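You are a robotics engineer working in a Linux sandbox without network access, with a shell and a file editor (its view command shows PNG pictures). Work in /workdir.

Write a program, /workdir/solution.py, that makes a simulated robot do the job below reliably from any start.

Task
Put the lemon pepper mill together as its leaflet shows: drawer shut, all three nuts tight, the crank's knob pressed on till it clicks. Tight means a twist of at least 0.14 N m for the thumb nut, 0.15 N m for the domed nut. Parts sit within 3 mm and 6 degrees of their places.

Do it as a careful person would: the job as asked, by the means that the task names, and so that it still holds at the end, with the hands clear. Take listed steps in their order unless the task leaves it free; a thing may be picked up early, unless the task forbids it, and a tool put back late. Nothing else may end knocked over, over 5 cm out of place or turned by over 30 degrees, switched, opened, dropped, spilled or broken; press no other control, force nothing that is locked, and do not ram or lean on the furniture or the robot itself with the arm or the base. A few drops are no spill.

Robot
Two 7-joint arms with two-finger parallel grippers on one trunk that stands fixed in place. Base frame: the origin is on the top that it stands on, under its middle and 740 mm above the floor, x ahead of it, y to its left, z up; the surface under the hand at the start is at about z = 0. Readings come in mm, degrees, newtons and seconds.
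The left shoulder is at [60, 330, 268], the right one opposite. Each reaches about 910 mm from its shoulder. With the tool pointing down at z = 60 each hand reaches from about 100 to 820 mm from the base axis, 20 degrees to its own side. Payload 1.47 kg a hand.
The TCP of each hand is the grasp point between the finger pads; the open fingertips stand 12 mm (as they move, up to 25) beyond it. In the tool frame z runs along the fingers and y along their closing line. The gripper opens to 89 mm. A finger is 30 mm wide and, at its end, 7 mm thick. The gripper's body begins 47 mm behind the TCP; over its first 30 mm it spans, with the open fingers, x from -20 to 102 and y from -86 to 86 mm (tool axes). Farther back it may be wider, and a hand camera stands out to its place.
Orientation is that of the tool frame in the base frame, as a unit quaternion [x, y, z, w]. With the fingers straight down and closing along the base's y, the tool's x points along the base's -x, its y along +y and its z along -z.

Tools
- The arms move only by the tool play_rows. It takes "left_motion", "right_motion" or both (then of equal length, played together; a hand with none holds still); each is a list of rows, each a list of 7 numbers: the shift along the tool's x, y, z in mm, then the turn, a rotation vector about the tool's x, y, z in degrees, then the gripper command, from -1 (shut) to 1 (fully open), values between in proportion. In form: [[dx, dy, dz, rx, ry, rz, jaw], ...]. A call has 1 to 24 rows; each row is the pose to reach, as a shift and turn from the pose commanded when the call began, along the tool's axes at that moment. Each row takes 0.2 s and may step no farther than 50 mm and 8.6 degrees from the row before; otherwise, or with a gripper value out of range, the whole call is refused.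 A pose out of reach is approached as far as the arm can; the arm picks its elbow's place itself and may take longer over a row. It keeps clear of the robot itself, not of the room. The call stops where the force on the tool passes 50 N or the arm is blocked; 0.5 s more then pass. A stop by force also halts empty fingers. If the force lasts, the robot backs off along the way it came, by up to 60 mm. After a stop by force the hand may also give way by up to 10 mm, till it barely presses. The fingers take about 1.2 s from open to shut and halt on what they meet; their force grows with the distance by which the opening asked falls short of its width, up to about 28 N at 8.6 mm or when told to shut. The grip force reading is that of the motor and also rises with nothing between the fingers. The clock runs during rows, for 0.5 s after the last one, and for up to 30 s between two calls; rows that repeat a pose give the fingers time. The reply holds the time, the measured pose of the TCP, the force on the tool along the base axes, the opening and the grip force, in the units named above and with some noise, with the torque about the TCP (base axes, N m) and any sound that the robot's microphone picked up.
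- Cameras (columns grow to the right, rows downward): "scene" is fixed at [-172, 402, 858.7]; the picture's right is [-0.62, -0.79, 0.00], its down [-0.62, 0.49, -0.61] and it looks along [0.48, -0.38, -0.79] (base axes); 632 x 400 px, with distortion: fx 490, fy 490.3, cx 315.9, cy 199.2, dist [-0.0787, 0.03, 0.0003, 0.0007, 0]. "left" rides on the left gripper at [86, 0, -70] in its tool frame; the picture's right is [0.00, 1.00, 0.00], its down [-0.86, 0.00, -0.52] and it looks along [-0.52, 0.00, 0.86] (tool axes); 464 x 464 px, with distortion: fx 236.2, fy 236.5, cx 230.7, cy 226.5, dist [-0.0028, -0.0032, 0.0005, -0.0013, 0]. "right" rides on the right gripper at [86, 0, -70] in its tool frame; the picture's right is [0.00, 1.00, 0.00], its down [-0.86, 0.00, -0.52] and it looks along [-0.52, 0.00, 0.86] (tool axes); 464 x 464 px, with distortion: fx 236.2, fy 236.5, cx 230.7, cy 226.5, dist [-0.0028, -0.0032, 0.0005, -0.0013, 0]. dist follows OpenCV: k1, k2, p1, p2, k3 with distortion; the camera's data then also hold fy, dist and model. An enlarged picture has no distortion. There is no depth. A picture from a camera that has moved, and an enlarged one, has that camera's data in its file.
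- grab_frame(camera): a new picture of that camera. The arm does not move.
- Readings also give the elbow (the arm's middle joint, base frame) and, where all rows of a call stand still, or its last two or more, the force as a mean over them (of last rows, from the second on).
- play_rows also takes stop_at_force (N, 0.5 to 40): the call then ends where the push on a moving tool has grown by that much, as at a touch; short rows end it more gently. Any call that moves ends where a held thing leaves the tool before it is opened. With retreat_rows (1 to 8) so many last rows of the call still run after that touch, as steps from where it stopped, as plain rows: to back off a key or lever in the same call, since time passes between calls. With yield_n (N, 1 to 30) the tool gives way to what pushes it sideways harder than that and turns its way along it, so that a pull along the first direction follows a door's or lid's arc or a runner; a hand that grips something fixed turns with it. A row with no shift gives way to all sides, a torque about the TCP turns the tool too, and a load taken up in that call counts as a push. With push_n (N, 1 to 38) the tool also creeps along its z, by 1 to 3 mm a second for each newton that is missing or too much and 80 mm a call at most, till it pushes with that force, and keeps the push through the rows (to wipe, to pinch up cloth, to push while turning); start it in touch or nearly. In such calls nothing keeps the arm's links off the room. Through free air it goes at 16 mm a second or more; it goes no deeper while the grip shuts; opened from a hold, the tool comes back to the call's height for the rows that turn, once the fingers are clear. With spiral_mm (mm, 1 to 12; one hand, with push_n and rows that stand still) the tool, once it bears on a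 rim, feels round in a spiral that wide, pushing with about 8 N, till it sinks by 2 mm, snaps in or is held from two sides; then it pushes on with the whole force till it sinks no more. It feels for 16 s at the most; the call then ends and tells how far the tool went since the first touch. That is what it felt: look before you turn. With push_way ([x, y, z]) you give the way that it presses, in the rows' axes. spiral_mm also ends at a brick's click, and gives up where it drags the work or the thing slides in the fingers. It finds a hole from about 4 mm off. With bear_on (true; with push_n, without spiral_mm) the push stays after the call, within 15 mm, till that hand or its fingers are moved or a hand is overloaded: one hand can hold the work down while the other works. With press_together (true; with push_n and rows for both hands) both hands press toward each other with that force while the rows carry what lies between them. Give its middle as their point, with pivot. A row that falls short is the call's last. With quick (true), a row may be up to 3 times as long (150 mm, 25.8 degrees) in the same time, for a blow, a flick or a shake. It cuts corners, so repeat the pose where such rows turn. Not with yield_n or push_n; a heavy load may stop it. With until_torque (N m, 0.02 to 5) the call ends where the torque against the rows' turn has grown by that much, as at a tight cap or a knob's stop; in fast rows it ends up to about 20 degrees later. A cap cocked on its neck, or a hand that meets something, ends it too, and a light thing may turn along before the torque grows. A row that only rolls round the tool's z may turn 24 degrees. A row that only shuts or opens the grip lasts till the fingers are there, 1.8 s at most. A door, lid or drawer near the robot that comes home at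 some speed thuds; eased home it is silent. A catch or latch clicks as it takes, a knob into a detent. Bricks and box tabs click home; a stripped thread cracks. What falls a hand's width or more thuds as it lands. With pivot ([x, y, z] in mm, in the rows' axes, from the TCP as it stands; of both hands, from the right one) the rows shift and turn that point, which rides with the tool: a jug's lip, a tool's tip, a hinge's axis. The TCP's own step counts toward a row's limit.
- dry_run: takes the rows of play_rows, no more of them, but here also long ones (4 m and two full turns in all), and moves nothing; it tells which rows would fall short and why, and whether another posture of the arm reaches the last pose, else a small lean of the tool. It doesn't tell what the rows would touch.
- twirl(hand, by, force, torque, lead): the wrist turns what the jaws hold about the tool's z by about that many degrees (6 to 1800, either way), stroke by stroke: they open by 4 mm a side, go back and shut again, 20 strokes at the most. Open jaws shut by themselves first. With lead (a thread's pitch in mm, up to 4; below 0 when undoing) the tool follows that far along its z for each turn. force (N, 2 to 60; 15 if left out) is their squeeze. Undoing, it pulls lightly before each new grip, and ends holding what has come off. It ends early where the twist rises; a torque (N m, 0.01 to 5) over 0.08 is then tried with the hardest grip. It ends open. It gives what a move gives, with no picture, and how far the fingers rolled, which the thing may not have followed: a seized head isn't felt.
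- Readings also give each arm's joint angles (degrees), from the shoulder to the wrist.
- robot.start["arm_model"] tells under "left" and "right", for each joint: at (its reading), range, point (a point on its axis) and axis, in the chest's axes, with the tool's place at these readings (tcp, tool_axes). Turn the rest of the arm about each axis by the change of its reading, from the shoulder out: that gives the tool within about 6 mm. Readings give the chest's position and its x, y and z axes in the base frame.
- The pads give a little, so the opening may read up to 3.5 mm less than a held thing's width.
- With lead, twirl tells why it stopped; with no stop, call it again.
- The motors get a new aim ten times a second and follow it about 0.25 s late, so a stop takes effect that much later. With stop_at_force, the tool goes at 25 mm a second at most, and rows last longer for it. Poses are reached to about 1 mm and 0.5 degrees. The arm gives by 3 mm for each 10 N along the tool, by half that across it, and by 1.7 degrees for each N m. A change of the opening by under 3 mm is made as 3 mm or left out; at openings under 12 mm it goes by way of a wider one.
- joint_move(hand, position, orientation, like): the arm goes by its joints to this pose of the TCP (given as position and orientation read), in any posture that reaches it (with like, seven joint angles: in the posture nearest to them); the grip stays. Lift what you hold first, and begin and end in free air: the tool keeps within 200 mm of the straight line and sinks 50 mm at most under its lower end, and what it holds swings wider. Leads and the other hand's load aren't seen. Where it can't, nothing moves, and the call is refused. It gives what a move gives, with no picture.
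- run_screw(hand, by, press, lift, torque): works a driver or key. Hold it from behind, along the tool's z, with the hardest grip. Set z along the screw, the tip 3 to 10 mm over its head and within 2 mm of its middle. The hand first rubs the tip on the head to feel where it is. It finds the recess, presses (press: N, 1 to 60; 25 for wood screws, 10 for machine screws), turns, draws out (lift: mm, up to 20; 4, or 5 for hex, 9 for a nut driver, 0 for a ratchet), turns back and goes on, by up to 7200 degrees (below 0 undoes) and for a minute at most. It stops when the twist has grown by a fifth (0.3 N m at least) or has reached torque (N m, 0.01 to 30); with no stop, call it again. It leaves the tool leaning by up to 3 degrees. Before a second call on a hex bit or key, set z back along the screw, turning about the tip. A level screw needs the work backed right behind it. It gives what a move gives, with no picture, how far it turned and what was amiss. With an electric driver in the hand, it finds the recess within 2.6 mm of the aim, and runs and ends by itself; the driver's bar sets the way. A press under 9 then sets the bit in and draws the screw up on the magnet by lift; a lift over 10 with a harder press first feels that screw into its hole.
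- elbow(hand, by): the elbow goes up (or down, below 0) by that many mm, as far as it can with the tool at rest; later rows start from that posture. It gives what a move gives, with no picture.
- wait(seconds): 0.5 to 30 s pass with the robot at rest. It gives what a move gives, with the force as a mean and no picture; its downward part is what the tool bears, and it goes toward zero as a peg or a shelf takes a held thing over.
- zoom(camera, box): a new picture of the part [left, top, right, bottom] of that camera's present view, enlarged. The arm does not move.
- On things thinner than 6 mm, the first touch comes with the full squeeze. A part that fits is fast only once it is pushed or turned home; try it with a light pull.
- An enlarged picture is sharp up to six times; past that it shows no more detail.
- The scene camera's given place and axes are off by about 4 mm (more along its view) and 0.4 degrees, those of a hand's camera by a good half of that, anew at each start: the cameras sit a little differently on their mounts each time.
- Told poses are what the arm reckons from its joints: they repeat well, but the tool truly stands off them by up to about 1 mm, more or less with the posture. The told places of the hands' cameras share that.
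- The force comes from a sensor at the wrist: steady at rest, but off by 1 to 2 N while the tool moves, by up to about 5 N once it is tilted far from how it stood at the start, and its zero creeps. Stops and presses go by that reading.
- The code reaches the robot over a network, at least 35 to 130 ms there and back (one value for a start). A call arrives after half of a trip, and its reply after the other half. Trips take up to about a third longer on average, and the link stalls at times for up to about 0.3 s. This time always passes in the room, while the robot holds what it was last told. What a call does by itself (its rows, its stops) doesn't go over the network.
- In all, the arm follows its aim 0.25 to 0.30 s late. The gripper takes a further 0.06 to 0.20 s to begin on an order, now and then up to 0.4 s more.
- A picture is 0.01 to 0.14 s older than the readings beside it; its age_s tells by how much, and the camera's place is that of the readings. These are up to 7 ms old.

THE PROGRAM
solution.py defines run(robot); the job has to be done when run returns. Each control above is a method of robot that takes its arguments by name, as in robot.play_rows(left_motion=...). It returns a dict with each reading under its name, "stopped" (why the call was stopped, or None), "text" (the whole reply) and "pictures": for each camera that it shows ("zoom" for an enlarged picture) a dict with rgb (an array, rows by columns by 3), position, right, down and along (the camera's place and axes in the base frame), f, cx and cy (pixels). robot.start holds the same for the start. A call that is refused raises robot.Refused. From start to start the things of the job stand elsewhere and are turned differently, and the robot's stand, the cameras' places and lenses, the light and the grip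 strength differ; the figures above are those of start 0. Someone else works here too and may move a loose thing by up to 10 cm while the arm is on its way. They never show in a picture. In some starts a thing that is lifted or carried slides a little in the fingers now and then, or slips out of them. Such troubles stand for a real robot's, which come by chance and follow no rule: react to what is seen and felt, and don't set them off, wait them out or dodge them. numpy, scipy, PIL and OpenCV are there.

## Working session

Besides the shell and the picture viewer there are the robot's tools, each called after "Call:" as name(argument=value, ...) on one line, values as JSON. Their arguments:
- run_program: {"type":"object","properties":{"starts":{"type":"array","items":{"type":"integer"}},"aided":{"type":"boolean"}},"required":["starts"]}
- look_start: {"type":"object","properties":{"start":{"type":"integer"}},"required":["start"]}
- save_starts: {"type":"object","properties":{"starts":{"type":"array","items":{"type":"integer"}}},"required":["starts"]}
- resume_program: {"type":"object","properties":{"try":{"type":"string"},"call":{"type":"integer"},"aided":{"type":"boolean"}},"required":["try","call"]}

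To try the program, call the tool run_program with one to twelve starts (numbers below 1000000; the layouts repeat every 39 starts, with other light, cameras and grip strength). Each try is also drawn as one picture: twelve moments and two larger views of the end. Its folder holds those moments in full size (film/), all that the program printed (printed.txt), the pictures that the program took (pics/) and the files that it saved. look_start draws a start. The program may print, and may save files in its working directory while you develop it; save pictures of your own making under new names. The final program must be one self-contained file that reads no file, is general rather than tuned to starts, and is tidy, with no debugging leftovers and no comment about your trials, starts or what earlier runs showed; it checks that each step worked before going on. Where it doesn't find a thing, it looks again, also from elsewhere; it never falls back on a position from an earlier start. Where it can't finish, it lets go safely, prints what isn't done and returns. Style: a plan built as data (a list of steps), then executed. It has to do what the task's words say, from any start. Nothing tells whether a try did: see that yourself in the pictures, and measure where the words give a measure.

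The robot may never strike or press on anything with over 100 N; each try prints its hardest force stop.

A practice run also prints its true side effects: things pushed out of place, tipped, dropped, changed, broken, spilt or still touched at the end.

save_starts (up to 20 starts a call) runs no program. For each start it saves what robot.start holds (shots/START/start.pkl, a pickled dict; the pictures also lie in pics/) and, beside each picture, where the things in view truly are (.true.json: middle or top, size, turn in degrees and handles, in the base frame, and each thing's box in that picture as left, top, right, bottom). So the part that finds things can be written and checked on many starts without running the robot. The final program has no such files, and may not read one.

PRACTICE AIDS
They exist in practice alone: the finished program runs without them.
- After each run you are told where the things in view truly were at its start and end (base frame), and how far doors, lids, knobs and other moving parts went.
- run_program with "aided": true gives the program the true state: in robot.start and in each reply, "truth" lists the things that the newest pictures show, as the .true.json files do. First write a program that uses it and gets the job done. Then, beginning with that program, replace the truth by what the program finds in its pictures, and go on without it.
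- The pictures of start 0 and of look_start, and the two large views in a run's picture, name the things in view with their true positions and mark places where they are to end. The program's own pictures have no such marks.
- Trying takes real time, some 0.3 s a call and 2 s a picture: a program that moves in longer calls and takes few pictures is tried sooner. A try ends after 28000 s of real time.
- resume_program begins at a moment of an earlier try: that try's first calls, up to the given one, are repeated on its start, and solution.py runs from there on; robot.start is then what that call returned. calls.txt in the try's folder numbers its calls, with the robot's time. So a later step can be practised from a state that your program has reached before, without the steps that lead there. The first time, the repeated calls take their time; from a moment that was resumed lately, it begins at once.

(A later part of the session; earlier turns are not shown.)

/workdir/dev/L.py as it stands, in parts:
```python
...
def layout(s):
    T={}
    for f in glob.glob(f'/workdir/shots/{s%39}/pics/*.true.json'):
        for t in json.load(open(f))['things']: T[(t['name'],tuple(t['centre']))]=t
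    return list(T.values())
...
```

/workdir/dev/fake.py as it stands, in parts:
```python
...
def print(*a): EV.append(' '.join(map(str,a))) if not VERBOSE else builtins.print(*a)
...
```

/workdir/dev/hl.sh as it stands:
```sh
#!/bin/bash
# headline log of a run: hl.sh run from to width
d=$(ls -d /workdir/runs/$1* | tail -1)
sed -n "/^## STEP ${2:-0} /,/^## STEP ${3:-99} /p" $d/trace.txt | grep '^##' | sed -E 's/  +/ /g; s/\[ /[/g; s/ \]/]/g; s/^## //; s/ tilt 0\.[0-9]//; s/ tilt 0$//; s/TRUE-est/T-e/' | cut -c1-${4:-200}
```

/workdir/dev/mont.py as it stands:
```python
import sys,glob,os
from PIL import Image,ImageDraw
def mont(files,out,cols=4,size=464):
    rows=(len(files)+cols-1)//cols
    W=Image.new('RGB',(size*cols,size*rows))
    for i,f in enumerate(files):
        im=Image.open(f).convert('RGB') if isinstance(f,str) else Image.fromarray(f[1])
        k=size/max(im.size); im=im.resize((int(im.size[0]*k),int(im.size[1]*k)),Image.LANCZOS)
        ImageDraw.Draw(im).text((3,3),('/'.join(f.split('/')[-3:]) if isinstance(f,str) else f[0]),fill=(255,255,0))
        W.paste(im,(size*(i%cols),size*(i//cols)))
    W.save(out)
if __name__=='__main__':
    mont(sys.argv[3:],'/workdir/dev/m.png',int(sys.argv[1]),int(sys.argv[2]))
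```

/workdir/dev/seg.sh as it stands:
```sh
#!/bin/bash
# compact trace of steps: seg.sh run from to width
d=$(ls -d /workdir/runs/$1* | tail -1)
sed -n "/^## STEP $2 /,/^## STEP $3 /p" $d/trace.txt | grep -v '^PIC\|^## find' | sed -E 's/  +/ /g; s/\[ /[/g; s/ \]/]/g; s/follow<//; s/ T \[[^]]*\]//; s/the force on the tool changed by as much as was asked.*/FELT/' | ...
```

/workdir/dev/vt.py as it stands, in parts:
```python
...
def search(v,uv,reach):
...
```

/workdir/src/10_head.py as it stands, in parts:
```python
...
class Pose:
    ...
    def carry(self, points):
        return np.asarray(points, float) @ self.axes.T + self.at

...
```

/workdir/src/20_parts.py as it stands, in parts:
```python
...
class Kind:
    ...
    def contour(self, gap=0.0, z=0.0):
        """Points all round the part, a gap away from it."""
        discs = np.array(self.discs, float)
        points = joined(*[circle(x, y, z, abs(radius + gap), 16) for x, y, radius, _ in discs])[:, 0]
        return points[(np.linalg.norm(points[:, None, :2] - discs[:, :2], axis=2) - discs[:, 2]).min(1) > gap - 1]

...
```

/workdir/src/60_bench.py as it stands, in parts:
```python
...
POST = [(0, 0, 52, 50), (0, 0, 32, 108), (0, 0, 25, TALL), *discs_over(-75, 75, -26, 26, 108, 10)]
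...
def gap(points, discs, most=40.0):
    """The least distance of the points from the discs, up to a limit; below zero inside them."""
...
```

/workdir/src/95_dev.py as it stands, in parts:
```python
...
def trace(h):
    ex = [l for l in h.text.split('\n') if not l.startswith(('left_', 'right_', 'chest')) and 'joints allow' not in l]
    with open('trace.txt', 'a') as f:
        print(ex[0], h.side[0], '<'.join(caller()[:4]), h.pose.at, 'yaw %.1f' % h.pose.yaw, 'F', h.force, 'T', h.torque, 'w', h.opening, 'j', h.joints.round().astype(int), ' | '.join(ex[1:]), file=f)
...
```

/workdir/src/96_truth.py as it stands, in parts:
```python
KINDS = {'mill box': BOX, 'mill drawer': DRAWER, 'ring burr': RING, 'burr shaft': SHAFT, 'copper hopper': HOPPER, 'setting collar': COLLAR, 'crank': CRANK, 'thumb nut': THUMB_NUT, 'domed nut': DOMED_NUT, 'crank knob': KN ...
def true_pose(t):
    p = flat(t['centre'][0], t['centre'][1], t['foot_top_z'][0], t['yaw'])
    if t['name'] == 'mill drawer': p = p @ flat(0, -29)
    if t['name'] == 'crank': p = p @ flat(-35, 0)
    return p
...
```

```bash
cd /workdir; dev/hl.sh 052_start12 10 11 260 | head -40; dev/seg.sh 052_start12 10 11 220 | grep -v DRY | head -30; echo; dev/hl.sh 052_start27 1 2 200 | grep -v "^find\|^DRY" | head -20;  dev/hl.sh 052_start27 12 13 260 | head
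```

```text
STEP 10 set the collar on t: 982.0 cpu 31
DRY left 21 [6.44 -195.22 27.86] yaw 60.0 stretch 452 roll 24 left hand would fall short: row 20, 21 (row 20: the arm would meet the robot's body; short by 94.0 mm and 11.0 degrees; another posture of the arm reaches the last pose)
take collar left (0, 0) lean 0 cost 9.7
fit collar [8.65 -196.91 0.] yaw 0.0 q 1.00 n 64 moved [2.2 -1.68 0.] 0.0 T-e [-0.65 0.91 0.] dyaw 0.0
fit collar [9.54 -195.97 0.] yaw 0.0 q 0.94 n 64 moved [0.9 0.93 0.] 0.0 T-e [-1.54 -0.03 1.] dyaw 0.0
DRY left 12 [348.49 -6.57 138.3] yaw 127.4 stretch 386 roll 3 left hand would fall short: row 2, 3, 4, 5, 6, 7, 8, 9, 10, 11, 12 (row 2: the arm would meet the robot's body; short by 74.0 mm and 10.0 degrees; another posture of the arm reaches the last pose)
DRY left 12 [348.63 -6.35 138.3] yaw 142.4 stretch 386 roll -12 left hand would fall short: row 2, 3, 4, 5, 6, 7, 8, 9, 10, 11, 12 (row 2: the arm would meet the robot's body; short by 75.0 mm and 11.0 degrees; another posture of the arm reaches the last pose)
DRY left 12 [348.29 -6.74 138.3] yaw 112.4 stretch 385 roll 18 left hand would fall short: row 2, 3, 4, 5, 6, 7, 8, 9, 10, 11, 12 (row 2: the arm would meet the robot's body; short by 72.0 mm and 9.0 degrees; another posture of the arm reaches the last pose)
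DRY left 12 [348.71 -6.11 138.3] yaw 157.4 stretch 386 roll -27 left hand would fall short: row 2, 3, 4, 5, 6, 7, 8, 9, 10, 11, 12 (row 2: the arm would meet the robot's body; short by 76.0 mm and 12.0 degrees; another posture of the arm reaches the last pose)
DRY left 12 [348.06 -6.85 138.3] yaw 97.4 stretch 385 roll 33 left hand would fall short: row 2, 3 (row 2: the arm would meet the robot's body; short by 71.0 mm and 8.0 degrees; another posture of the arm reaches the last pose)
DRY left 12 [348.73 -5.85 138.3] yaw 172.4 stretch 386 roll -42 left hand would fall short: row 2, 3, 4, 5, 6, 7, 8, 9, 10, 11, 12 (row 2: the arm would meet the robot's body; short by 78.0 mm and 13.0 degrees; another posture of the arm reaches the last pose)
DRY left 12 [347.81 -6.91 138.3] yaw 82.4 stretch 385 roll 48 left hand would fall short: row 2, 3 (row 2: the arm would meet the robot's body; short by 70.0 mm and 7.0 degrees; another posture of the arm reaches the last pose)
DRY left 12 [348.68 -5.6 138.3] yaw -172.6 stretch 386 roll -57 left hand would fall short: row 2, 3, 4, 5, 6, 7, 8, 9, 10, 11, 12 (row 2: the arm would meet the robot's body; short by 79.0 mm and 15.0 degrees; another posture of the arm reaches the last pose)
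DRY left 12 [347.55 -6.89 138.3] yaw 67.4 stretch 385 roll 63 left hand would fall short: row 2, 3 (row 2: the arm would meet the robot's body; short by 67.0 mm and 6.0 degrees; another posture of the arm reaches the last pose)
DRY left 12 [348.56 -5.36 138.3] yaw -157.6 stretch 385 roll -72 left hand would fall short: row 2, 3, 4, 5, 6, 7, 8, 9, 10, 11, 12 (row 2: the arm would meet the robot's body; short by 80.0 mm and 15.0 degrees; another posture of the arm reaches the last pose
DRY left 12 [347.31 -6.81 138.3] yaw 52.4 stretch 385 roll 78 left hand would fall short: row 2, 3 (row 2: the arm would meet the robot's body; short by 66.0 mm and 5.0 degrees; another posture of the arm reaches the last pose)
DRY left 12 [348.39 -5.17 138.3] yaw -142.6 stretch 385 roll -87 left hand would fall short: row 2, 3, 4, 5, 6, 7, 8, 9, 10, 11, 12 (row 2: the arm would meet the robot's body; short by 82.0 mm and 17.0 degrees; another posture of the arm reaches the last pose
DRY left 12 [347.09 -6.66 138.3] yaw 37.4 stretch 385 roll 93 left hand would fall short: row 2, 3 (row 2: the arm would meet the robot's body; short by 63.0 mm and 4.0 degrees; another posture of the arm reaches the last pose)
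DRY left 12 [348.17 -5.03 138.3] yaw -127.6 stretch 385 roll -102 left hand would fall short: row 2, 3, 4, 5, 6, 7, 8, 9, 10, 11, 12 (row 2: the arm would meet the robot's body; short by 82.0 mm and 18.0 degrees; another posture of the arm reaches the last pos
DRY left 12 [346.92 -6.47 138.3] yaw 22.4 stretch 384 roll 108 left hand would fall short: row 2 (row 2: the arm would meet the robot's body; short by 62.0 mm and 3.0 degrees; another posture of the arm reaches the last pose)
DRY left 12 [347.93 -4.95 138.3] yaw -112.6 stretch 385 roll -117 left hand would fall short: row 2, 3, 4, 5, 6, 7, 8, 9, 10, 11, 12 (row 2: the arm would meet the robot's body; short by 83.0 mm and 19.0 degrees; another posture of the arm reaches the last pos
DRY left 12 [346.8 -6.24 138.3] yaw 7.4 stretch 384 roll 123 left hand would fall short: row 2 (row 2: the arm would meet the robot's body; short by 58.0 mm and 3.0 degrees; another posture of the arm reaches the last pose)
DRY left 12 [347.67 -4.93 138.3] yaw -97.6 stretch 385 roll -132 left hand would fall short: row 2, 3, 4, 5, 6, 7, 8, 9, 10, 11, 12 (row 2: the arm would meet the robot's body; short by 84.0 mm and 21.0 degrees; another posture of the arm reaches the last pose
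DRY left 12 [346.75 -5.99 138.3] yaw -7.6 stretch 384 roll 138 left hand would fall short: row 2 (row 2: the arm would meet the robot's body; short by 55.0 mm and 1.0 degrees; another posture of the arm reaches the last pose)
DRY left 13 [347.42 -4.98 138.3] yaw -82.6 stretch 384 roll -147 left hand would fall short: row 2, 3, 4, 5, 6, 7, 8, 9, 10, 11 (row 2: the arm would meet the robot's body; short by 88.0 mm and 21.0 degrees; another posture of the arm reaches the last pose)
DRY left 12 [346.77 -5.73 138.3] yaw -22.6 stretch 384 roll 153 left hand would fall short: row 2 (row 2: the arm would meet the robot's body; short by 51.0 mm and 1.0 degrees; another posture of the arm reaches the last pose)
TROUBLE set the collar on the arm cannot bring the collar to its place
DRY left 8 [209.46 -255.83 28.3] yaw 45.0 stretch 528 roll 59 left hand would fall short: row 2, 3, 4, 5, 6, 7, 8 (row 2: the arm would meet the robot's body; short by 117.0 mm and 10.0 degrees; no clear posture reaches the last pose from here; it does with th
DRY left 8 [209.46 -270.83 28.3] yaw 45.0 stretch 543 roll 59 left hand would fall short: row 2, 3, 4, 5, 6, 7, 8 (row 2: the arm would meet the robot's body; short by 120.0 mm and 10.0 degrees; no clear posture reaches the last pose from here; it does with th
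DRY left 9 [224.46 -255.83 28.3] yaw 45.0 stretch 532 roll 61 left hand would fall short: row 2, 3, 4, 5, 6, 7, 8, 9 (row 2: the arm would meet the robot's body; short by 114.0 mm and 10.0 degrees; another posture of the arm reaches the last pose)
DRY left 8 [209.94 -255.99 28.3] yaw 75.0 stretch 529 roll 29 left hand would fall short: row 2, 3, 4, 5, 6, 7, 8 (row 2: the arm would meet the robot's body; short by 120.0 mm and 14.0 degrees; another posture of the arm reaches the last pose)
DRY left 8 [209.94 -270.99 28.3] yaw 75.0 stretch 543 roll 29 left hand would fall short: row 2, 3, 4, 5, 6, 7, 8 (row 2: the arm would meet the robot's body; short by 123.0 mm and 14.0 degrees; another posture of the arm reaches the last pose)
DRY left 9 [239.46 -240.83 28.3] yaw 45.0 stretch 522 roll 62 left hand would fall short: row 2, 3, 4, 5, 6, 7, 8, 9 (row 2: the arm would meet the robot's body; short by 112.0 mm and 10.0 degrees; another posture of the arm reaches the last pose)
DRY left 9 [239.46 -255.83 28.3] yaw 45.0 stretch 536 roll 62 left hand would fall short: row 2, 3, 4, 5, 6, 7, 8, 9 (row 2: the arm would meet the robot's body; short by 114.0 mm and 10.0 degrees; another posture of the arm reaches the last pose)
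DRY left 9 [224.46 -270.83 28.3] yaw 45.0 stretch 547 roll 60 left hand would fall short: row 2, 3, 4, 5, 6, 7, 8, 9 (row 2: the arm would meet the robot's body; short by 117.0 mm and 10.0 degrees; another posture of the arm reaches the last pose)
DRY left 9 [224.94 -255.99 28.3] yaw 75.0 stretch 533 roll 31 left hand would fall short: row 2, 3, 4, 5, 6, 7, 8, 9 (row 2: the arm would meet the robot's body; short by 117.0 mm and 13.0 degrees; another posture of the arm reaches the last pose)
DRY left 9 [224.11 -255.44 28.3] yaw 15.0 stretch 532 roll 91 left hand would fall short: row 2, 3, 4, 5, 6, 7, 8, 9 (row 2: the arm would meet the robot's body; short by 112.0 mm and 7.0 degrees; another posture of the arm reaches the last pose)
DRY left 10 [254.46 -225.83 28.3] yaw 45.0 stretch 513 roll 64 left hand would fall short: row 2, 3, 4, 5, 6, 7, 8, 9, 10 (row 2: the arm would meet the robot's body; short by 108.0 mm and 9.0 degrees; another posture of the arm reaches the last pose)
DRY left 8 [210.44 -255.89 28.3] yaw 105.0 stretch 529 roll -1 left hand would fall short: row 2, 3, 4, 5, 6, 7, 8 (row 2: the arm would meet the robot's body; short by 122.0 mm and 18.0 degrees; another posture of the arm reaches the last pose)
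DRY left 8 [209.01 -254.94 28.3] yaw -15.0 stretch 528 roll 119 left hand would fall short: row 2, 3, 4, 5, 6, 7, 8 (row 2: the arm would meet the robot's body; short by 109.0 mm and 3.0 degrees; another posture of the arm reaches the last pose)
## STEP 10 set the collar on t: 982.0 cpu 31
t: 987.6 r move<travel<withdraw [368.9 -442.1 400.4] yaw 159.8 F [-0.4 -0.3 0.] w 28.8 j [0 -28 -14 114 -7 93 8] 
t: 989.9 r swing<park<use<go_to_best [125.2 -704.5 399.9] yaw 100.1 F [-0.8 -0.4 -0.1] w 28.8 j [-78 -17 -2 106 0 91 0] 
t: 991.9 r swing<park<use<go_to_best [-285.9 -618.8 399.3] yaw 40.0 F [-0.2 -0.3 -0.2] w 28.8 j [-133 -4 -7 93 0 91 0] 
t: 994.6 l swing<use<go_to_best<take [125.2 704.5 400.2] yaw -100.2 F [-1.2 0.3 1.1] w 88.9 j [-78 -17 -2 106 -1 91 0] 
t: 997.4 l swing<use<go_to_best<take [369.9 443.8 400.3] yaw -160.0 F [-1.3 0.3 1.1] w 88.9 j [-19 -27 -1 114 0 93 0] 
t: 1003.0 l move<travel<go_to_best [243.5 108.8 189.7] yaw 105.9 F [-1.4 0.4 0.8] w 88.9 j [24 -38 25 154 17 63 -38] 
t: 1006.8 l move<travel<go_to_best [7.1 -195. 53.] yaw 45.3 F [-1.7 0. 1.2] w 88.9 j [57 33 42 113 -31 45 -18] 
## take collar left (0, 0) lean 0 cost 9.7
t: 1008.2 l open_to<take<take_as_offered<bring [6.6 -194.5 52.9] yaw 45.1 F [-1.1 0.2 1.] w 46.4 j [57 33 42 114 -31 45 -18] 
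t: 1009.3 l rest<measure<take<take_as_offered [6.6 -194.5 52.9] yaw 45.1 F [-1.4 0. 0.9] w 46.4 j [57 33 42 114 -31 45 -18] 
## fit collar [8.65 -196.91 0.] yaw 0.0 tilt 0.0 q 1.00 n 64 moved [2.2 -1.68 0.] 0.0 TRUE-est [-0.65 0.91 0.] dyaw 0.0 tilt 0
t: 1010.3 l move<take<take_as_offered [8.2 -196.3 52.9] yaw 45.1 F [-1.4 0.2 1.] w 46.4 j [57 33 42 113 -31 45 -18] 
t: 1012.1 l feel<take<take_as_offered [8.1 -196.4 29.5] yaw 45.1 F [-1.3 0. 1.1] w 46.4 j [58 36 40 113 -33 43 -17] 
t: 1012.9 l move<settle<take [8.3 -196.7 28.4] yaw 45.1 F [-1.1 0.1 0.9] w 46.4 j [58 36 40 113 -33 43 -17] 
t: 1014.4 l open_to<take<take_as_offered<bring [9. -196.9 28.4] yaw 45.1 F [-1.4 0.1 1.] w 28.1 j [58 36 40 113 -33 43 -17] 
t: 1015.5 l rest<measure<is_near<take [9. -196.8 28.3] yaw 45.1 F [-1.4 0.1 1.] w 28.1 j [58 36 40 113 -33 43 -17] 
## fit collar [9.54 -195.97 0.] yaw 0.0 tilt 0.0 q 0.94 n 64 moved [0.9 0.93 0.] 0.0 TRUE-est [-1.54 -0.03 1.] dyaw 0.0 tilt 0
t: 1016.6 l move<take<take_as_offered [8.6 -196.8 42.8] yaw 45.0 F [-1.3 0.3 1.1] w 28.1 j [57 34 41 113 -32 44 -18] 
## TROUBLE set the collar on the arm cannot bring the collar to its place
t: 1019.6 l rest<free_hands<recover<carry_out [8.7 -196.9 42.8] yaw 45.0 F [-1.4 0.2 0.8] w 28.1 j [57 34 41 113 -32 44 -18] 
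## TROUBLE set the collar on there is no free place for the collar
t: 1022.6 l rest<free_hands<recover<carry_out [8.7 -196.9 42.8] yaw 45.0 F [-1.5 0.3 0.8] w 28.1 j [57 34 41 113 -32 44 -18] 
## TROUBLE set the collar on there is no free place for the collar
t: 1025.6 l rest<free_hands<recover<carry_out [8.7 -196.9 42.8] yaw 45.0 F [-1.5 0.4 1.1] w 28.1 j [57 34 41 113 -32 44 -18] 
## TROUBLE set the collar on there is no free place for the collar
t: 1028.6 l rest<free_hands<recover<carry_out [8.7 -196.9 42.8] yaw 45.0 F [-1.3 0.3 0.9] w 28.1 j [57 34 41 113 -32 44 -18] 
## TROUBLE set the collar on there is no free place for the collar
t: 1031.5 l rest<free_hands<recover<carry_out [8.7 -196.9 42.8] yaw 45.0 F [-1.4 0.3 0.9] w 28.1 j [57 34 41 113 -32 44 -18] 
## TROUBLE set the collar on there is no free place for the collar

STEP 1 slide the drawer in t: 181.9 cpu 12
site [201.17 108.11 0.] yaw 29.3 from [201.17 78.11 0.] yaw 104.3 tilt 0.0 90 []
take box right (0, 36) lean 0 cost 1.4
fit box [200.98 78.99 0.] yaw 104.4 q 0.97 n 111 moved [-0.2 0.88 0.] 0.1 T-e [0.02 -0.99 0.] dyaw -0.4
fit box [200.45 79.2 0.] yaw 104.8 q 0.98 n 83 moved [-0.52 0.21 0.] 0.4 T-e [-0.45 -1.2 0.] dyaw -0.8
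fit box [200.77 108.54 0.] yaw 29.2 q 0.95 n 111 moved [-0.41 0.43 0.] -0.1 T-e [-0.77 -0.54 0.] dyaw -0.2
take drawer right (0, 19) lean 0 cost 4.5
fit drawer [204.88 286.88 0.] yaw -75.7 q 0.92 n 148 moved [1.26 -0.32 0.] 0.2 T-e [-0.02 0.1 0.] dyaw -0.3
fit drawer [205.54 286.75 0.] yaw -75.4 q 0.58 n 142 moved [0.66 -0.13 0.] 0.4 T-e [-0.68 0.24 0.] dyaw -0.6
fit box [200.23 107.75 0.] yaw 29.2 q 0.91 n 109 moved [-0.54 -0.79 0.] 0.0 T-e [-0.23 0.25 0.] dyaw -0.2
fit drawer [271.18 -16.67 118.02] yaw 29.2 q 0.75 n 142 moved [0.24 -0.04 0.] 0.2 T-e [-0.57 -0.93 -0.02] dyaw -1.2
ledge 0.07164253949478194 -0.34593306106020805
slide 79.5 [0.12 -0.41 -0.2] None
slide 75.5 [0.17 -0.1 0.1] None
slide 69 [-0.52 -0.51 -0.2] None
slide 58 [0.34 -0.42 -0.1] None
slide 47 [0.44 -0.24 -0.3] None
slide 39.0 [0.24 -0.59 -0.5] None
STEP 2 push the drawer shut t: 285.6 cpu 23
STEP 12 set the domed nut on t: 1100.9 cpu 40
TROUBLE set the domed nut on no hand can get at the domed nut
TROUBLE set the domed nut on no hand can get at the domed nut
TROUBLE set the domed nut on no hand can get at the domed nut
TROUBLE set the domed nut on no hand can get at the domed nut
TROUBLE set the domed nut on no hand can get at the domed nut
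TROUBLE set the domed nut on no hand can get at the domed nut
TROUBLE set the domed nut on no hand can get at the domed nut
TROUBLE set the domed nut on no hand can get at the domed nut
```

```bash
cd /workdir && grep -c " ok" /tmp/f1.txt /tmp/f2.txt; grep -v " ok.*s $" /tmp/f1.txt | cut -c1-330; echo; grep -v " ok.*s $" /tmp/f2.txt | cut -c1-420
```

```text
/tmp/f1.txt:150
/tmp/f2.txt:61
50 FAIL set the collar on ['moved collar [ 285. -249.]', 'Trying to set the collar on: no hand can get at the collar.']
61 FAIL set the domed nut on ['Trying to set the domed nut on: no hand can get at the domed nut.']
87 ok 14 3 4s ['Trying to set the shaft in: the right arm fell short of its pose.']
100 FAIL set the domed nut on ['moved hopper [376. 577.]', 'Trying to set the domed nut on: no hand can get at the domed nut.']
139 FAIL set the domed nut on ['moved drawer [125. 508.]', 'Trying to set the domed nut on: no hand can get at the domed nut.']
146 FAIL set the crank on ['moved crank [ 494. -337.]', 'Trying to set the crank on: no hand can get at the crank.']
183 FAIL set the domed nut on ['moved domed nut [107.  11.]', 'Trying to set the domed nut on: no hand can get at the domed nut.']

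1 FAIL set the second thumb nut on ['drop hopper 0 [361. 306.]', 'moved first thumb nut [256. -94.]', 'drop second thumb nut 1 [313. 146.]', 'Trying to set the second thumb nut on: fell.', 'Trying to set the second thumb nut on: no hand can get at the second thumb nut.']
3 FAIL set the collar on ['moved collar [455. 246.]', 'drop collar 0 [233. 450.]', 'Trying to set the collar on: fell.', 'Trying to set the collar on: no hand can get at the collar.']
4 FAIL set the first thumb nut on ['drop first thumb nut 2 [403.  79.]', 'Trying to set the first thumb nut on: fell.', 'Trying to set the first thumb nut on: no hand can get at the first thumb nut.']
5 FAIL set the shaft in ['drop shaft 1 [426. 169.]', 'Trying to set the shaft in: fell.', 'Trying to set the shaft in: no hand can get at the shaft.']
9 ok 21 9 7s ['Trying to set the first thumb nut on: the first thumb nut cannot be taken in the way that is needed.']
10 FAIL set the domed nut on ['Trying to set the ring burr in: fell.', 'moved collar [168.  44.]', 'drop domed nut 0 [387. 255.]', 'Trying to set the domed nut on: fell.', 'Trying to set the domed nut on: no hand can get at the domed nut.']
13 FAIL set the second thumb nut on ['drop second thumb nut 2 [214.  27.]', 'Trying to set the second thumb nut on: fell.', 'Trying to set the second thumb nut on: the camera cannot be brought over the second thumb nut.', 'Trying to set the second thumb nut on: the left arm fell short of its pose.']
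14 FAIL set the ring burr in ['drop ring burr 2 [255.  67.]', 'Trying to set the ring burr in: fell.', 'Trying to set the ring burr in: the ring burr cannot be taken in the way that is needed.']
15 FAIL set the shaft in ['drop shaft 1 [363. 208.]', 'Trying to set the shaft in: fell.', 'Trying to set the shaft in: no hand can get at the shaft.']
19 FAIL set the second thumb nut on ['moved second thumb nut [227. -27.]', 'drop second thumb nut 1 [270. -80.]', 'Trying to set the second thumb nut on: fell.', 'drop second thumb nut 0 [ 243. -129.]', 'Trying to set the second thumb nut on: no hand can get at the second thumb nut.']
20 FAIL set the second thumb nut on ['drop shaft 0 [110. 237.]', 'Trying to set the shaft in: fell.', 'drop second thumb nut 1 [372. 154.]', 'Trying to set the second thumb nut on: fell.', 'Trying to set the second thumb nut on: no hand can get at the second thumb nut.']
21 FAIL set the second thumb nut on ['moved shaft [328. 395.]', 'drop second thumb nut 2 [225. -90.]', 'Trying to set the second thumb nut on: fell.', 'drop second thumb nut 2 [276. -69.]', 'Trying to set the second thumb nut on: no hand can get at the second thumb nut.']
22 FAIL set the collar on ['moved second thumb nut [355.  86.]', 'drop collar 0 [368. 192.]', 'Trying to set the collar on: fell.', 'Trying to set the collar on: no hand can get at the collar.']
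24 FAIL set the second thumb nut on ['drop hopper 0 [460. 678.]', 'Trying to set the hopper on: fell.', 'drop second thumb nut 0 [423. 400.]', 'Trying to set the second thumb nut on: fell.', 'Trying to set the second thumb nut on: no hand can get at the second thumb nut.']
27 FAIL set the first thumb nut on ['drop hopper 0 [292. -45.]', 'Trying to set the hopper on: fell.', 'drop first thumb nut 2 [232. -17.]', 'Trying to set the first thumb nut on: fell.', 'Trying to set the first thumb nut on: no hand can get at the first thumb nut.']
28 FAIL set the shaft in ['drop drawer 0 [430.   7.]', 'drop drawer 0 [262. 123.]', 'drop shaft 1 [398. 201.]', 'Trying to set the shaft in: fell.', 'Trying to set the shaft in: no hand can get at the shaft.']
30 ok 22 15 7s ['Trying to set the shaft in: the right arm fell short of its pose.']
31 FAIL set the knob on ['drop ring burr 2 [219. 243.]', 'Trying to set the ring burr in: fell.', 'drop knob 0 [293.  -4.]', 'Trying to set the knob on: fell.', 'Trying to set the knob on: no hand can get at the knob.']
35 FAIL set the ring burr in ['drop ring burr 1 [233. 194.]', 'Trying to set the ring burr in: fell.', 'Trying to set the ring burr in: no hand can get at the ring burr.']
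38 FAIL set the knob on ['Trying to set the hopper on: fell.', 'drop knob 0 [288. 324.]', 'Trying to set the knob on: fell.', 'drop knob 0 [292. 337.]', 'Trying to set the knob on: no hand can get at the knob.']
39 FAIL set the second thumb nut on ['drop first thumb nut 1 [ 151. -132.]', 'Trying to set the first thumb nut on: fell.', 'drop second thumb nut 1 [326. 100.]', 'Trying to set the second thumb nut on: fell.', 'Trying to set the second thumb nut on: no hand can get at the second thumb nut.']
41 FAIL set the shaft in ['drop shaft 1 [293. 116.]', 'Trying to set the shaft in: fell.', 'Trying to set the shaft in: no hand can get at the shaft.']
44 FAIL set the first thumb nut on ['drop shaft 0 [398. 170.]', 'Trying to set the shaft in: fell.', 'drop first thumb nut 0 [450. 131.]', 'Trying to set the first thumb nut on: fell.', 'Trying to set the first thumb nut on: no hand can get at the first thumb nut.']
45 FAIL set the crank on ['drop shaft 1 [401. 321.]', 'Trying to set the shaft in: fell.', 'drop crank 0 [254. 127.]', 'Trying to set the crank on: fell.', 'Trying to set the crank on: no hand can get at the crank.']
46 FAIL set the ring burr in ['Trying to slide the drawer in: fell.', 'drop ring burr 2 [ 93. 596.]', 'Trying to set the ring burr in: fell.', 'Trying to set the ring burr in: the camera cannot be brought over the ring burr.', 'Trying to set the ring burr in: no hand can get at the ring burr.']
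47 FAIL set the second thumb nut on ['Trying to set the hopper on: fell.', 'drop second thumb nut 2 [297. -71.]', 'Trying to set the second thumb nut on: fell.', 'drop second thumb nut 0 [299. -32.]', 'Trying to set the second thumb nut on: no hand can get at the second thumb nut.']
49 FAIL set the ring burr in ['moved drawer [210. 471.]', 'drop ring burr 1 [336. 196.]', 'Trying to set the ring burr in: fell.', 'drop ring burr 1 [236. 237.]', 'Trying to set the ring burr in: no hand can get at the ring burr.']
51 FAIL set the domed nut on ['drop first thumb nut 2 [259. -88.]', 'Trying to set the first thumb nut on: fell.', 'drop domed nut 1 [271.  -3.]', 'Trying to set the domed nut on: fell.', 'Trying to set the domed nut on: no hand can get at the domed nut.']
52 FAIL set the crank on ['Trying to set the hopper on: fell.', 'drop hopper 0 [305. 260.]', 'drop crank 0 [378.  88.]', 'Trying to set the crank on: fell.', 'Trying to set the crank on: no hand can get at the crank.']
54 FAIL set the second thumb nut on ['drop first thumb nut 0 [281. -26.]', 'Trying to set the first thumb nut on: fell.', 'drop second thumb nut 0 [309. 191.]', 'Trying to set the second thumb nut on: fell.', 'Trying to set the second thumb nut on: no hand can get at the second thumb nut.']
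57 FAIL set the first thumb nut on ['Trying to set the ring burr in: fell.', 'drop ring burr 0 [292. 337.]', 'drop first thumb nut 1 [419. 284.]', 'Trying to set the first thumb nut on: fell.', 'Trying to set the first thumb nut on: no hand can get at the first thumb nut.']
61 FAIL set the domed nut on ['drop first thumb nut 2 [270. 274.]', 'Trying to set the first thumb nut on: fell.', 'Trying to set the domed nut on: no hand can get at the domed nut.']
62 FAIL set the first thumb nut on ['drop shaft 1 [387. 296.]', 'Trying to set the shaft in: fell.', 'moved first thumb nut [ 157. -373.]', 'Trying to set the first thumb nut on: no hand can get at the first thumb nut.']
63 FAIL set the shaft in ['drop shaft 1 [298. 514.]', 'Trying to set the shaft in: fell.', 'Trying to set the shaft in: no hand can get at the shaft.']
69 FAIL set the shaft in ['drop ring burr 1 [ 445. -150.]', 'Trying to set the ring burr in: fell.', 'drop shaft 1 [260. 122.]', 'Trying to set the shaft in: fell.', 'Trying to set the shaft in: the left arm fell short of its pose.']
70 FAIL set the first thumb nut on ['drop drawer 0 [233. 173.]', 'Trying to slide the drawer in: fell.', 'drop first thumb nut 1 [373. 129.]', 'Trying to set the first thumb nut on: fell.', 'Trying to set the first thumb nut on: no hand can get at the first thumb nut.']
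71 FAIL set the first thumb nut on ['Trying to slide the drawer in: fell.', 'drop drawer 0 [324. 704.]', 'drop first thumb nut 0 [412. 326.]', 'Trying to set the first thumb nut on: fell.', 'Trying to set the first thumb nut on: no hand can get at the first thumb nut.']
72 FAIL set the collar on ['Trying to slide the drawer in: fell.', 'drop drawer 0 [308. 234.]', 'drop collar 1 [281. 243.]', 'Trying to set the collar on: fell.', 'Trying to set the collar on: no hand can get at the collar.']
73 FAIL set the domed nut on ['Trying to set the hopper on: fell.', 'moved collar [205.  46.]', 'drop domed nut 0 [329. 130.]', 'Trying to set the domed nut on: fell.', 'Trying to set the domed nut on: no hand can get at the domed nut.']
77 FAIL set the second thumb nut on ['drop ring burr 2 [309. 479.]', 'Trying to set the ring burr in: fell.', 'drop second thumb nut 1 [440. 469.]', 'Trying to set the second thumb nut on: fell.', 'Trying to set the second thumb nut on: no hand can get at the second thumb nut.']
78 FAIL set the first thumb nut on ['drop first thumb nut 1 [212. -72.]', 'Trying to set the first thumb nut on: fell.', 'Trying to set the first thumb nut on: no hand can get at the first thumb nut.']
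82 FAIL set the first thumb nut on ['drop shaft 1 [409. 256.]', 'Trying to set the shaft in: fell.', 'drop first thumb nut 1 [415.  52.]', 'Trying to set the first thumb nut on: fell.', 'Trying to set the first thumb nut on: no hand can get at the first thumb nut.']
84 FAIL set the domed nut on ['drop collar 1 [440.  33.]', 'Trying to set the collar on: fell.', 'drop domed nut 1 [343.  88.]', 'Trying to set the domed nut on: fell.', 'Trying to set the domed nut on: no hand can get at the domed nut.']
85 FAIL set the ring burr in ['drop ring burr 0 [190. 497.]', 'Trying to set the ring burr in: fell.', 'Trying to set the ring burr in: no hand can get at the ring burr.']
88 FAIL set the first thumb nut on ['drop first thumb nut 0 [261. 356.]', 'Trying to set the first thumb nut on: fell.', 'Trying to set the first thumb nut on: no hand can get at the first thumb nut.']
89 FAIL set the second thumb nut on ['drop second thumb nut 1 [443.  32.]', 'Trying to set the second thumb nut on: fell.', 'Trying to set the second thumb nut on: no hand can get at the second thumb nut.']
90 FAIL set the second thumb nut on ['moved second thumb nut [231. -45.]', 'drop second thumb nut 1 [393.  90.]', 'Trying to set the second thumb nut on: fell.', 'Trying to set the second thumb nut on: no hand can get at the second thumb nut.']
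91 FAIL set the collar on ['drop collar 0 [273. -24.]', 'Trying to set the collar on: fell.', 'Trying to set the collar on: no hand can get at the collar.']
92 FAIL set the first thumb nut on ['Trying to set the shaft in: fell.', 'moved first thumb nut [320. 216.]', 'drop first thumb nut 1 [289.  57.]', 'Trying to set the first thumb nut on: fell.', 'Trying to set the first thumb nut on: no hand can get at the first thumb nut.']
94 FAIL set the collar on ['drop first thumb nut 0 [394. -91.]', 'Trying to set the first thumb nut on: fell.', 'drop collar 0 [273. -28.]', 'Trying to set the collar on: fell.', 'Trying to set the collar on: no hand can get at the collar.']
98 FAIL set the knob on ['moved hopper [415. 416.]', 'drop knob 1 [221. 252.]', 'Trying to set the knob on: fell.', 'Trying to set the knob on: no hand can get at the knob.']
100 FAIL set the domed nut on ['Trying to set the ring burr in: fell.', 'drop ring burr 1 [186. 463.]', 'drop ring burr 2 [334. 437.]', 'moved hopper [446. 445.]', 'Trying to set the domed nut on: no hand can get at the domed nut.']
101 ok 17 9 5s ['Trying to set the first thumb nut on: the first thumb nut cannot be taken in the way that is needed.']
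103 ok 24 17 6s ['Trying to set the shaft in: the left arm fell short of its pose.']
105 FAIL set the domed nut on ['drop shaft 1 [373. 283.]', 'Trying to set the shaft in: fell.', 'drop second thumb nut 1 [ 429. -208.]', 'Trying to set the second thumb nut on: fell.', 'Trying to set the domed nut on: no hand can get at the domed nut.']
106 FAIL set the collar on ['drop second thumb nut 0 [433.  17.]', 'drop second thumb nut 2 [445.  74.]', 'drop collar 1 [302. -11.]', 'Trying to set the collar on: fell.', 'Trying to set the collar on: no hand can get at the collar.']
107 FAIL set the shaft in ['drop shaft 1 [333. 131.]', 'Trying to set the shaft in: fell.', 'Trying to set the shaft in: no hand can get at the shaft.']
109 FAIL set the first thumb nut on ['Trying to set the shaft in: fell.', 'drop first thumb nut 0 [354. 146.]', 'Trying to set the first thumb nut on: fell.', 'drop first thumb nut 0 [365. 117.]', 'Trying to set the first thumb nut on: no hand can get at the first thumb nut.']
115 FAIL set the collar on ['Trying to set the second thumb nut on: fell.', 'drop second thumb nut 1 [ 323. -122.]', 'drop collar 0 [290. -58.]', 'Trying to set the collar on: fell.', 'Trying to set the collar on: no hand can get at the collar.']
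116 FAIL set the collar on ['Trying to set the ring burr in: fell.', 'drop ring burr 2 [298. 496.]', 'drop collar 1 [397. 298.]', 'Trying to set the collar on: fell.', 'Trying to set the collar on: no hand can get at the collar.']
```

```bash
cd /workdir && python3 - <<'EOF'
import glob,re
for d in sorted(glob.glob('runs/*/trace.txt')):
    L=open(d).read().split('\n'); last=None
    for i,l in enumerate(L):
        if 'open_to<take' in l: last=l
        if l.startswith('t:') and 'left the tool' in l:
            g=lambda s:(re.match(r't: ([\d.]+)',s).group(1),re.sub(' +',' ',re.search(r'\[[^]]*\]',s).group(0))) if s else None
            tr=[x for x in L[i:i+4] if 'TROUBLE' in x]
            print(d[5:-10],g(last),'->',g(l),l.split()[3][:34],tr[0][11:36] if tr else '')
EOF
grep -c "STEP 17" runs/04[89]*/trace.txt runs/05*/trace.txt | wc -l; grep -h "SLID" runs/04[89]*/trace.txt runs/05*/trace.txt | wc -l
```

```text
019_start37 None -> ('455.4', '[286. -21.8 165.9]') follow<move 
032_start62 ('418.6', '[382.5 320.4 96.8]') -> ('422.6', '[377.6 246.8 152.9]') follow<move<travel<go_to_best set the shaft in the left
041_start193 ('203.5', '[370.3 348.5 42.4]') -> ('208.0', '[337.8 215.6 136.7]') follow<move<travel<go_to_best set the ring burr in the 
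042_start115 ('234.8', '[288.3 277.6 96.6]') -> ('239.2', '[301.7 172.9 199.3]') follow<move<travel<go_to_best set the shaft in the left
043_start232 ('198.1', '[371.2 348.7 42.3]') -> ('201.8', '[362.3 315.9 156.5]') follow<move<travel<go_to_best set the ring burr in the 
049_start7 ('285.2', '[ 72.5 656.4 41.5]') -> ('290.3', '[205.8 569.7 135.1]') follow<move<travel<go_to_best set the ring burr in the 
049_start7 ('498.1', '[165.9 720.4 42.6]') -> ('500.7', '[165.7 720.5 56.9]') follow<move<take<take_as_offered set the ring burr in the 
049_start7 ('716.7', '[393.5 639.5 42.9]') -> ('721.0', '[388.7 627.3 172.7]') follow<move<travel<go_to_best set the hopper on the lef
052_start31 ('1072.2', '[ 373.6 -170.5 27. ]') -> ('1076.3', '[ 360.2 -143.5 61.1]') follow<move<travel<go_to_best set the crank on the left
20
32
```

```bash
cd /workdir && dev/hl.sh 052_start20 1 2 170 | grep -v "^find\|^DRY"; dev/seg.sh 052_start20 1 2 200 | grep -B4 -A3 TROUBLE; dev/hl.sh 052_start31 8 9 170 | grep -v "^find\|^DRY";
```

```text
STEP 1 slide the drawer in t: 193.7 cpu 12
site [305.62 252.4 0.] yaw 56.0 from [305.62 252.4 0.] yaw 176.0 tilt 0.0 90 ['first thumb nut']
take first thumb nut left (0, 0) lean 0 cost 5.1
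fit first thumb nut [424.64 240.12 0.] yaw 0.0 q 1.00 n 56 moved [1.47 0.23 0.] 0.0 T-e [-0.64 -0.12 0.] dyaw 0.0
fit first thumb nut [424.86 240.27 0.] yaw 0.0 q 1.00 n 56 moved [0.22 0.15 0.] 0.0 T-e [-0.86 -0.27 0.] dyaw 0.0
fit first thumb nut [435.35 14.36 0.] yaw 0.0 q 1.00 n 56 moved [0.35 -0.64 0.] 0.0 T-e [-0.35 -0.36 0.] dyaw 0.0
take box right (0, 36) lean 0 cost 2.1
fit box [305.64 252.13 0.] yaw 176.0 q 0.98 n 110 moved [0.02 -0.27 0.] 0.0 T-e [-0.64 -0.13 0.] dyaw 0.0
fit box [305.74 251.31 0.] yaw 176.0 q 0.96 n 83 moved [0.1 -0.81 0.] -0.0 T-e [-0.74 0.69 0.] dyaw 0.0
fit box [305.97 252.82 0.] yaw 56.2 q 0.94 n 111 moved [0.35 0.42 0.] 0.2 T-e [0.03 0.18 0.] dyaw -0.2
take drawer left (25.8, 42) lean -15 cost 8.4
fit drawer [220.63 435.32 0.] yaw 74.0 q 0.79 n 122 moved [-0.76 0.12 0.] -0.3 T-e [-75.51 21.67 0.] dyaw -180.0
fit drawer [220.64 435.27 0.] yaw 73.5 q 0.66 n 116 moved [0.01 -0.05 0.] -0.4 T-e [-75.51 21.72 0.] dyaw -179.5
fit drawer [237.92 481.56 0.] yaw 73.7 q 0.73 n 123 moved [-2.08 1.56 0.] 0.2 T-e [-72.8 20.43 0.] dyaw -179.7
take drawer left (0, 19) lean 0 cost 5.0
fit drawer [237.36 481.78 0.] yaw 73.7 q 0.53 n 174 moved [-0.56 0.22 0.] 0.0 T-e [-72.24 20.21 0.] dyaw -179.7
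fit drawer [240.72 481.04 0.] yaw 73.7 q 0.47 n 132 moved [3.36 -0.74 0.] -0.0 T-e [-75.6 20.95 0.] dyaw -179.7
fit box [305.93 252.44 0.] yaw 56.2 q 0.99 n 128 moved [-0.04 -0.38 0.] -0.0 T-e [0.07 0.56 0.] dyaw -0.2
fit drawer [425.25 172.93 118.01] yaw 55.9 q 0.50 n 134 moved [-0.11 0.26 0.] -0.2 T-e [-64.29 43.29 -0.01] dyaw -179.9
TROUBLE slide the drawer in something is in the way before the box
fit drawer [522.56 -61.22 0.] yaw 116.2 q 0.53 n 174 moved [-2.44 -1.22 0.] 0.3 T-e [-67.63 -32.49 0.] dyaw 179.8
fit box [305.88 252.51 0.] yaw 56.1 q 0.96 n 136 moved [-0.05 0.07 0.] -0.1 T-e [0.12 0.49 0.] dyaw -0.1
made out drawer 0 [0.88]
fit drawer [454.94 -94.86 0.] yaw -63.6 q 0.88 n 161 moved [0. 0. 0.] 0.0 T-e [-0.01 1.15 0.] dyaw -0.4
site [305.88 252.51 0.] yaw 56.1 from [305.88 252.51 0.] yaw 56.1 tilt 0.0 90 []
take drawer left (0, 19) lean 0 cost 3.6
fit drawer [454.76 -94.75 0.] yaw -63.7 q 0.91 n 174 moved [-0.18 0.12 0.] -0.1 T-e [0.17 1.03 0.] dyaw -0.3
fit drawer [453.91 -95.43 0.] yaw -63.7 q 0.75 n 130 moved [-0.85 -0.69 0.] 0.0 T-e [1.03 0.72 0.] dyaw -0.3
fit box [305.92 252.51 0.] yaw 56.1 q 0.99 n 130 moved [0.04 0.01 0.] 0.0 T-e [0.08 0.49 0.] dyaw -0.1
fit drawer [425.23 172.62 117.88] yaw 56.1 q 0.67 n 132 moved [-0.25 0.29 -0.] 0.1 T-e [-1.19 1.17 0.12] dyaw -0.1
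ledge -2.4506836952847664 -0.8435612643245092
slide 79.5 [0.47 -0.16 -0.1] None
slide 75.5 [-0.08 -0.42 0.1] None
slide 69 [0.17 -0.25 -0.3] None
slide 58 [0.11 -0.17 -0.2] None
slide 47 [0.25 -0.19 0.1] None
slide 39.0 [0.64 -0.41 -0.4] None
STEP 2 push the drawer shut t: 574.8 cpu 59
t: 384.2 l move<bring<slide_in [406.5 185.1 148.4] yaw 146.3 F [-0.5 -0.2 -0.3] w 56.6 j [12 -12 11 144 3 48 -14] 
t: 385.2 l rest<measure_load<bring<slide_in [406.5 185.6 148.4] yaw 146.4 F [-0.5 0. -0.1] w 56.6 j [12 -12 10 144 3 48 -14] 
## fit drawer [425.25 172.93 118.01] yaw 55.9 tilt 0.0 q 0.50 n 134 moved [-0.11 0.26 0.] -0.2 TRUE-est [-64.29 43.29 -0.01] dyaw -179.9 tilt 0
t: 389.4 l feel<lay_on_ledge<slide_in [406.7 185.7 93.3] yaw 146.4 F [-0.1 0.2 -0.2] w 56.6 j [12 -5 11 147 2 37 -13] stopped in row 16 (left hand): FELT
## TROUBLE slide the drawer in something is in the way before the box
t: 390.4 l rest<free_hands<recover<carry_out [406.7 185.7 93.] yaw 146.4 F [-0.2 0. -0.2] w 56.6 j [12 -5 11 147 2 37 -13] 
t: 394.2 l move<travel<put_down [505.5 -69.5 89.8] yaw -153.5 F [-0.4 0.3 -0.2] w 56.6 j [31 34 13 95 -9 52 74] 
t: 396.6 l feel<put_down<<genexpr> [505.1 -70.1 46.2] yaw -153.5 F [-0.4 0.2 0.2] w 56.6 j [32 38 12 96 -10 47 75] 
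STEP 8 set the second thumb nut on t: 728.6 cpu 40
take second thumb nut right (0, 0) lean 30 cost 10.3
fit second thumb nut [84.46 33.44 0.] yaw 0.0 q 0.98 n 56 moved [-0.05 -0.93 0.] 0.0 T-e [0.54 0.56 0.] dyaw 0.0
fit second thumb nut [84.46 33.42 0.] yaw 0.0 q 1.00 n 56 moved [-0.01 -0.02 0.] 0.0 T-e [0.54 1.58 0.] dyaw 0.0
fit second thumb nut [195.24 211.05 0.] yaw 0.0 q 1.00 n 56 moved [0.24 1.05 0.] 0.0 T-e [0.76 -0.05 0.] dyaw 0.0
take second thumb nut right (0, 0) lean 0 cost 1.3
fit second thumb nut [195.51 210.85 0.] yaw 0.0 q 0.98 n 56 moved [0.27 -0.21 0.] 0.0 T-e [0.49 0.15 0.] dyaw 0.0
fit second thumb nut [196.07 211.16 0.] yaw 0.0 q 1.00 n 56 moved [0.56 0.31 0.] 0.0 T-e [-0.07 -0.16 0.] dyaw 0.0
fit box [272.12 82.02 0.] yaw 34.6 q 1.00 n 85 moved [0.37 0.25 0.] -0.4 T-e [0.88 -0.02 0.] dyaw -0.6
fit second thumb nut [220.49 46.21 133.] yaw -55.1 q 1.00 n 56 moved [-0.21 -0.56 -0.] 0.0 T-e [0.51 -0.21 -0.] dyaw 0.0
height 0.30098983570485416 True
fit second thumb nut [220.92 46.46 84.] yaw -55.4 q 1.00 n 56 moved [-0.39 -0.29 0.] 0.0 T-e [0.08 0.54 0.] dyaw 0.0
STEP 9 tighten the second thumb nut t: 810.3 cpu 42
```

```bash
cd /workdir && dev/hl.sh 052_start20 0 1 200 | grep -i "drawer"; grep -h "made out drawer" -A1 runs/04[89]*/trace.txt runs/05*/trace.txt | grep fit | sed -E 's/  +/ /g' | awk '{print $(NF-14),$(NF-13),$(NF-12),$(NF-11), $(NF-3),$(NF-2)}' | head -0; grep -h "made out drawer" -A1 runs/04[89]*/trace.txt runs/05*/trace.txt | grep -o "q [0-9.]*\|dyaw [-0-9.]*" | paste - - | tr '\n' ';'; ls runs/052_start20/v0[12]*make_out*; python3 - <<'EOF'
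exec(open('/workdir/dev/L.py').read().split("if __name__")[0])
R=[]
for s in range(39):
    for t in layout(s):
        if t['name'] in KINDS:
            k=KINDS[t['name']]; g=gap(true_pose(t).carry(k.contour()),np.array(POST,float))
            if g<30: R.append((round(g),s,t['name'],t['centre'][:2]))
print(sorted(R))
EOF
python3 dev/L.py 2 700 runs/052_start20/v019_make_out.pkl
```

```text
find drawer [(0.87, [144.0, 457.0], -106), (0.68, [221.0, 435.0], 74)]
made out drawer 0 [0.62]
fit drawer [221.39 435.2 0.] yaw 74.2 q 0.62 n 182 moved [0. 0. 0.] 0.0 T-e [-76.26 21.79 0.] dyaw 179.8
STEP 1 slide the drawer in t: 193.7 cpu 12
q 0.89	dyaw -0.8;q 0.89	dyaw -0.8;q 0.88	dyaw 0.4;q 0.85	dyaw -179.6;q 0.86	dyaw 0.4;q 0.92	dyaw -0.4;q 0.94	dyaw -0.0;q 0.87	dyaw -0.5;q 0.93	dyaw 0.7;q 0.82	dyaw 0.3;q 0.79	dyaw 0.4;q 0.80	dyaw -0.5;q 0.88	dyaw -0.6;q 0.89	dyaw 0.2;q 0.86	dyaw 0.3;q 0.94	dyaw 0.1;q 0.79	dyaw -0.1;q 0.91	dyaw 0.2;q 0.88	dyaw 0.6;q 0.90	dyaw 0.1;q 0.62	dyaw 179.8;q 0.88	dyaw -0.4;q 0.87	dyaw -0.1;q 0.85	dyaw 0.0;runs/052_start20/v023_make_out.pkl
[(3, 31, 'thumb nut', [85.0, 34.0]), (9, 27, 'domed nut', [98.0, -14.0]), (13, 14, 'mill drawer', [145.0, 38.0]), (15, 15, 'setting collar', [87.0, -53.0]), (19, 8, 'domed nut', [108.0, 0.0]), (19, 21, 'mill drawer', [134.0, 29.0]), (22, 23, 'crank', [143.0, -18.0]), (23, 2, 'domed nut', [112.0, 22.0]), (23, 9, 'crank', [109.0, 84.0])]Traceback (most recent call last):
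  File "/workdir/dev/L.py", line 32, in <module>
    v=loadv(f); e=re.sub(r'v(\d+)_\w+.pkl',r'e\1.pkl',f)
  File "/workdir/dev/L.py", line 10, in loadv
    d=pickle.load(open(f,'rb')); v=View(d['shot'],Pose(*d['told']),d['err'] if err is None else err); v.d=d; v.name='/'.join(f.split('/')[-2:])[:-4]; v.tool=Pose(*d['tool']); return v
                  ~~~~^^^^^^^^
FileNotFoundError: [Errno 2] No such file or directory: 'runs/052_start20/v019_make_out.pkl'
```

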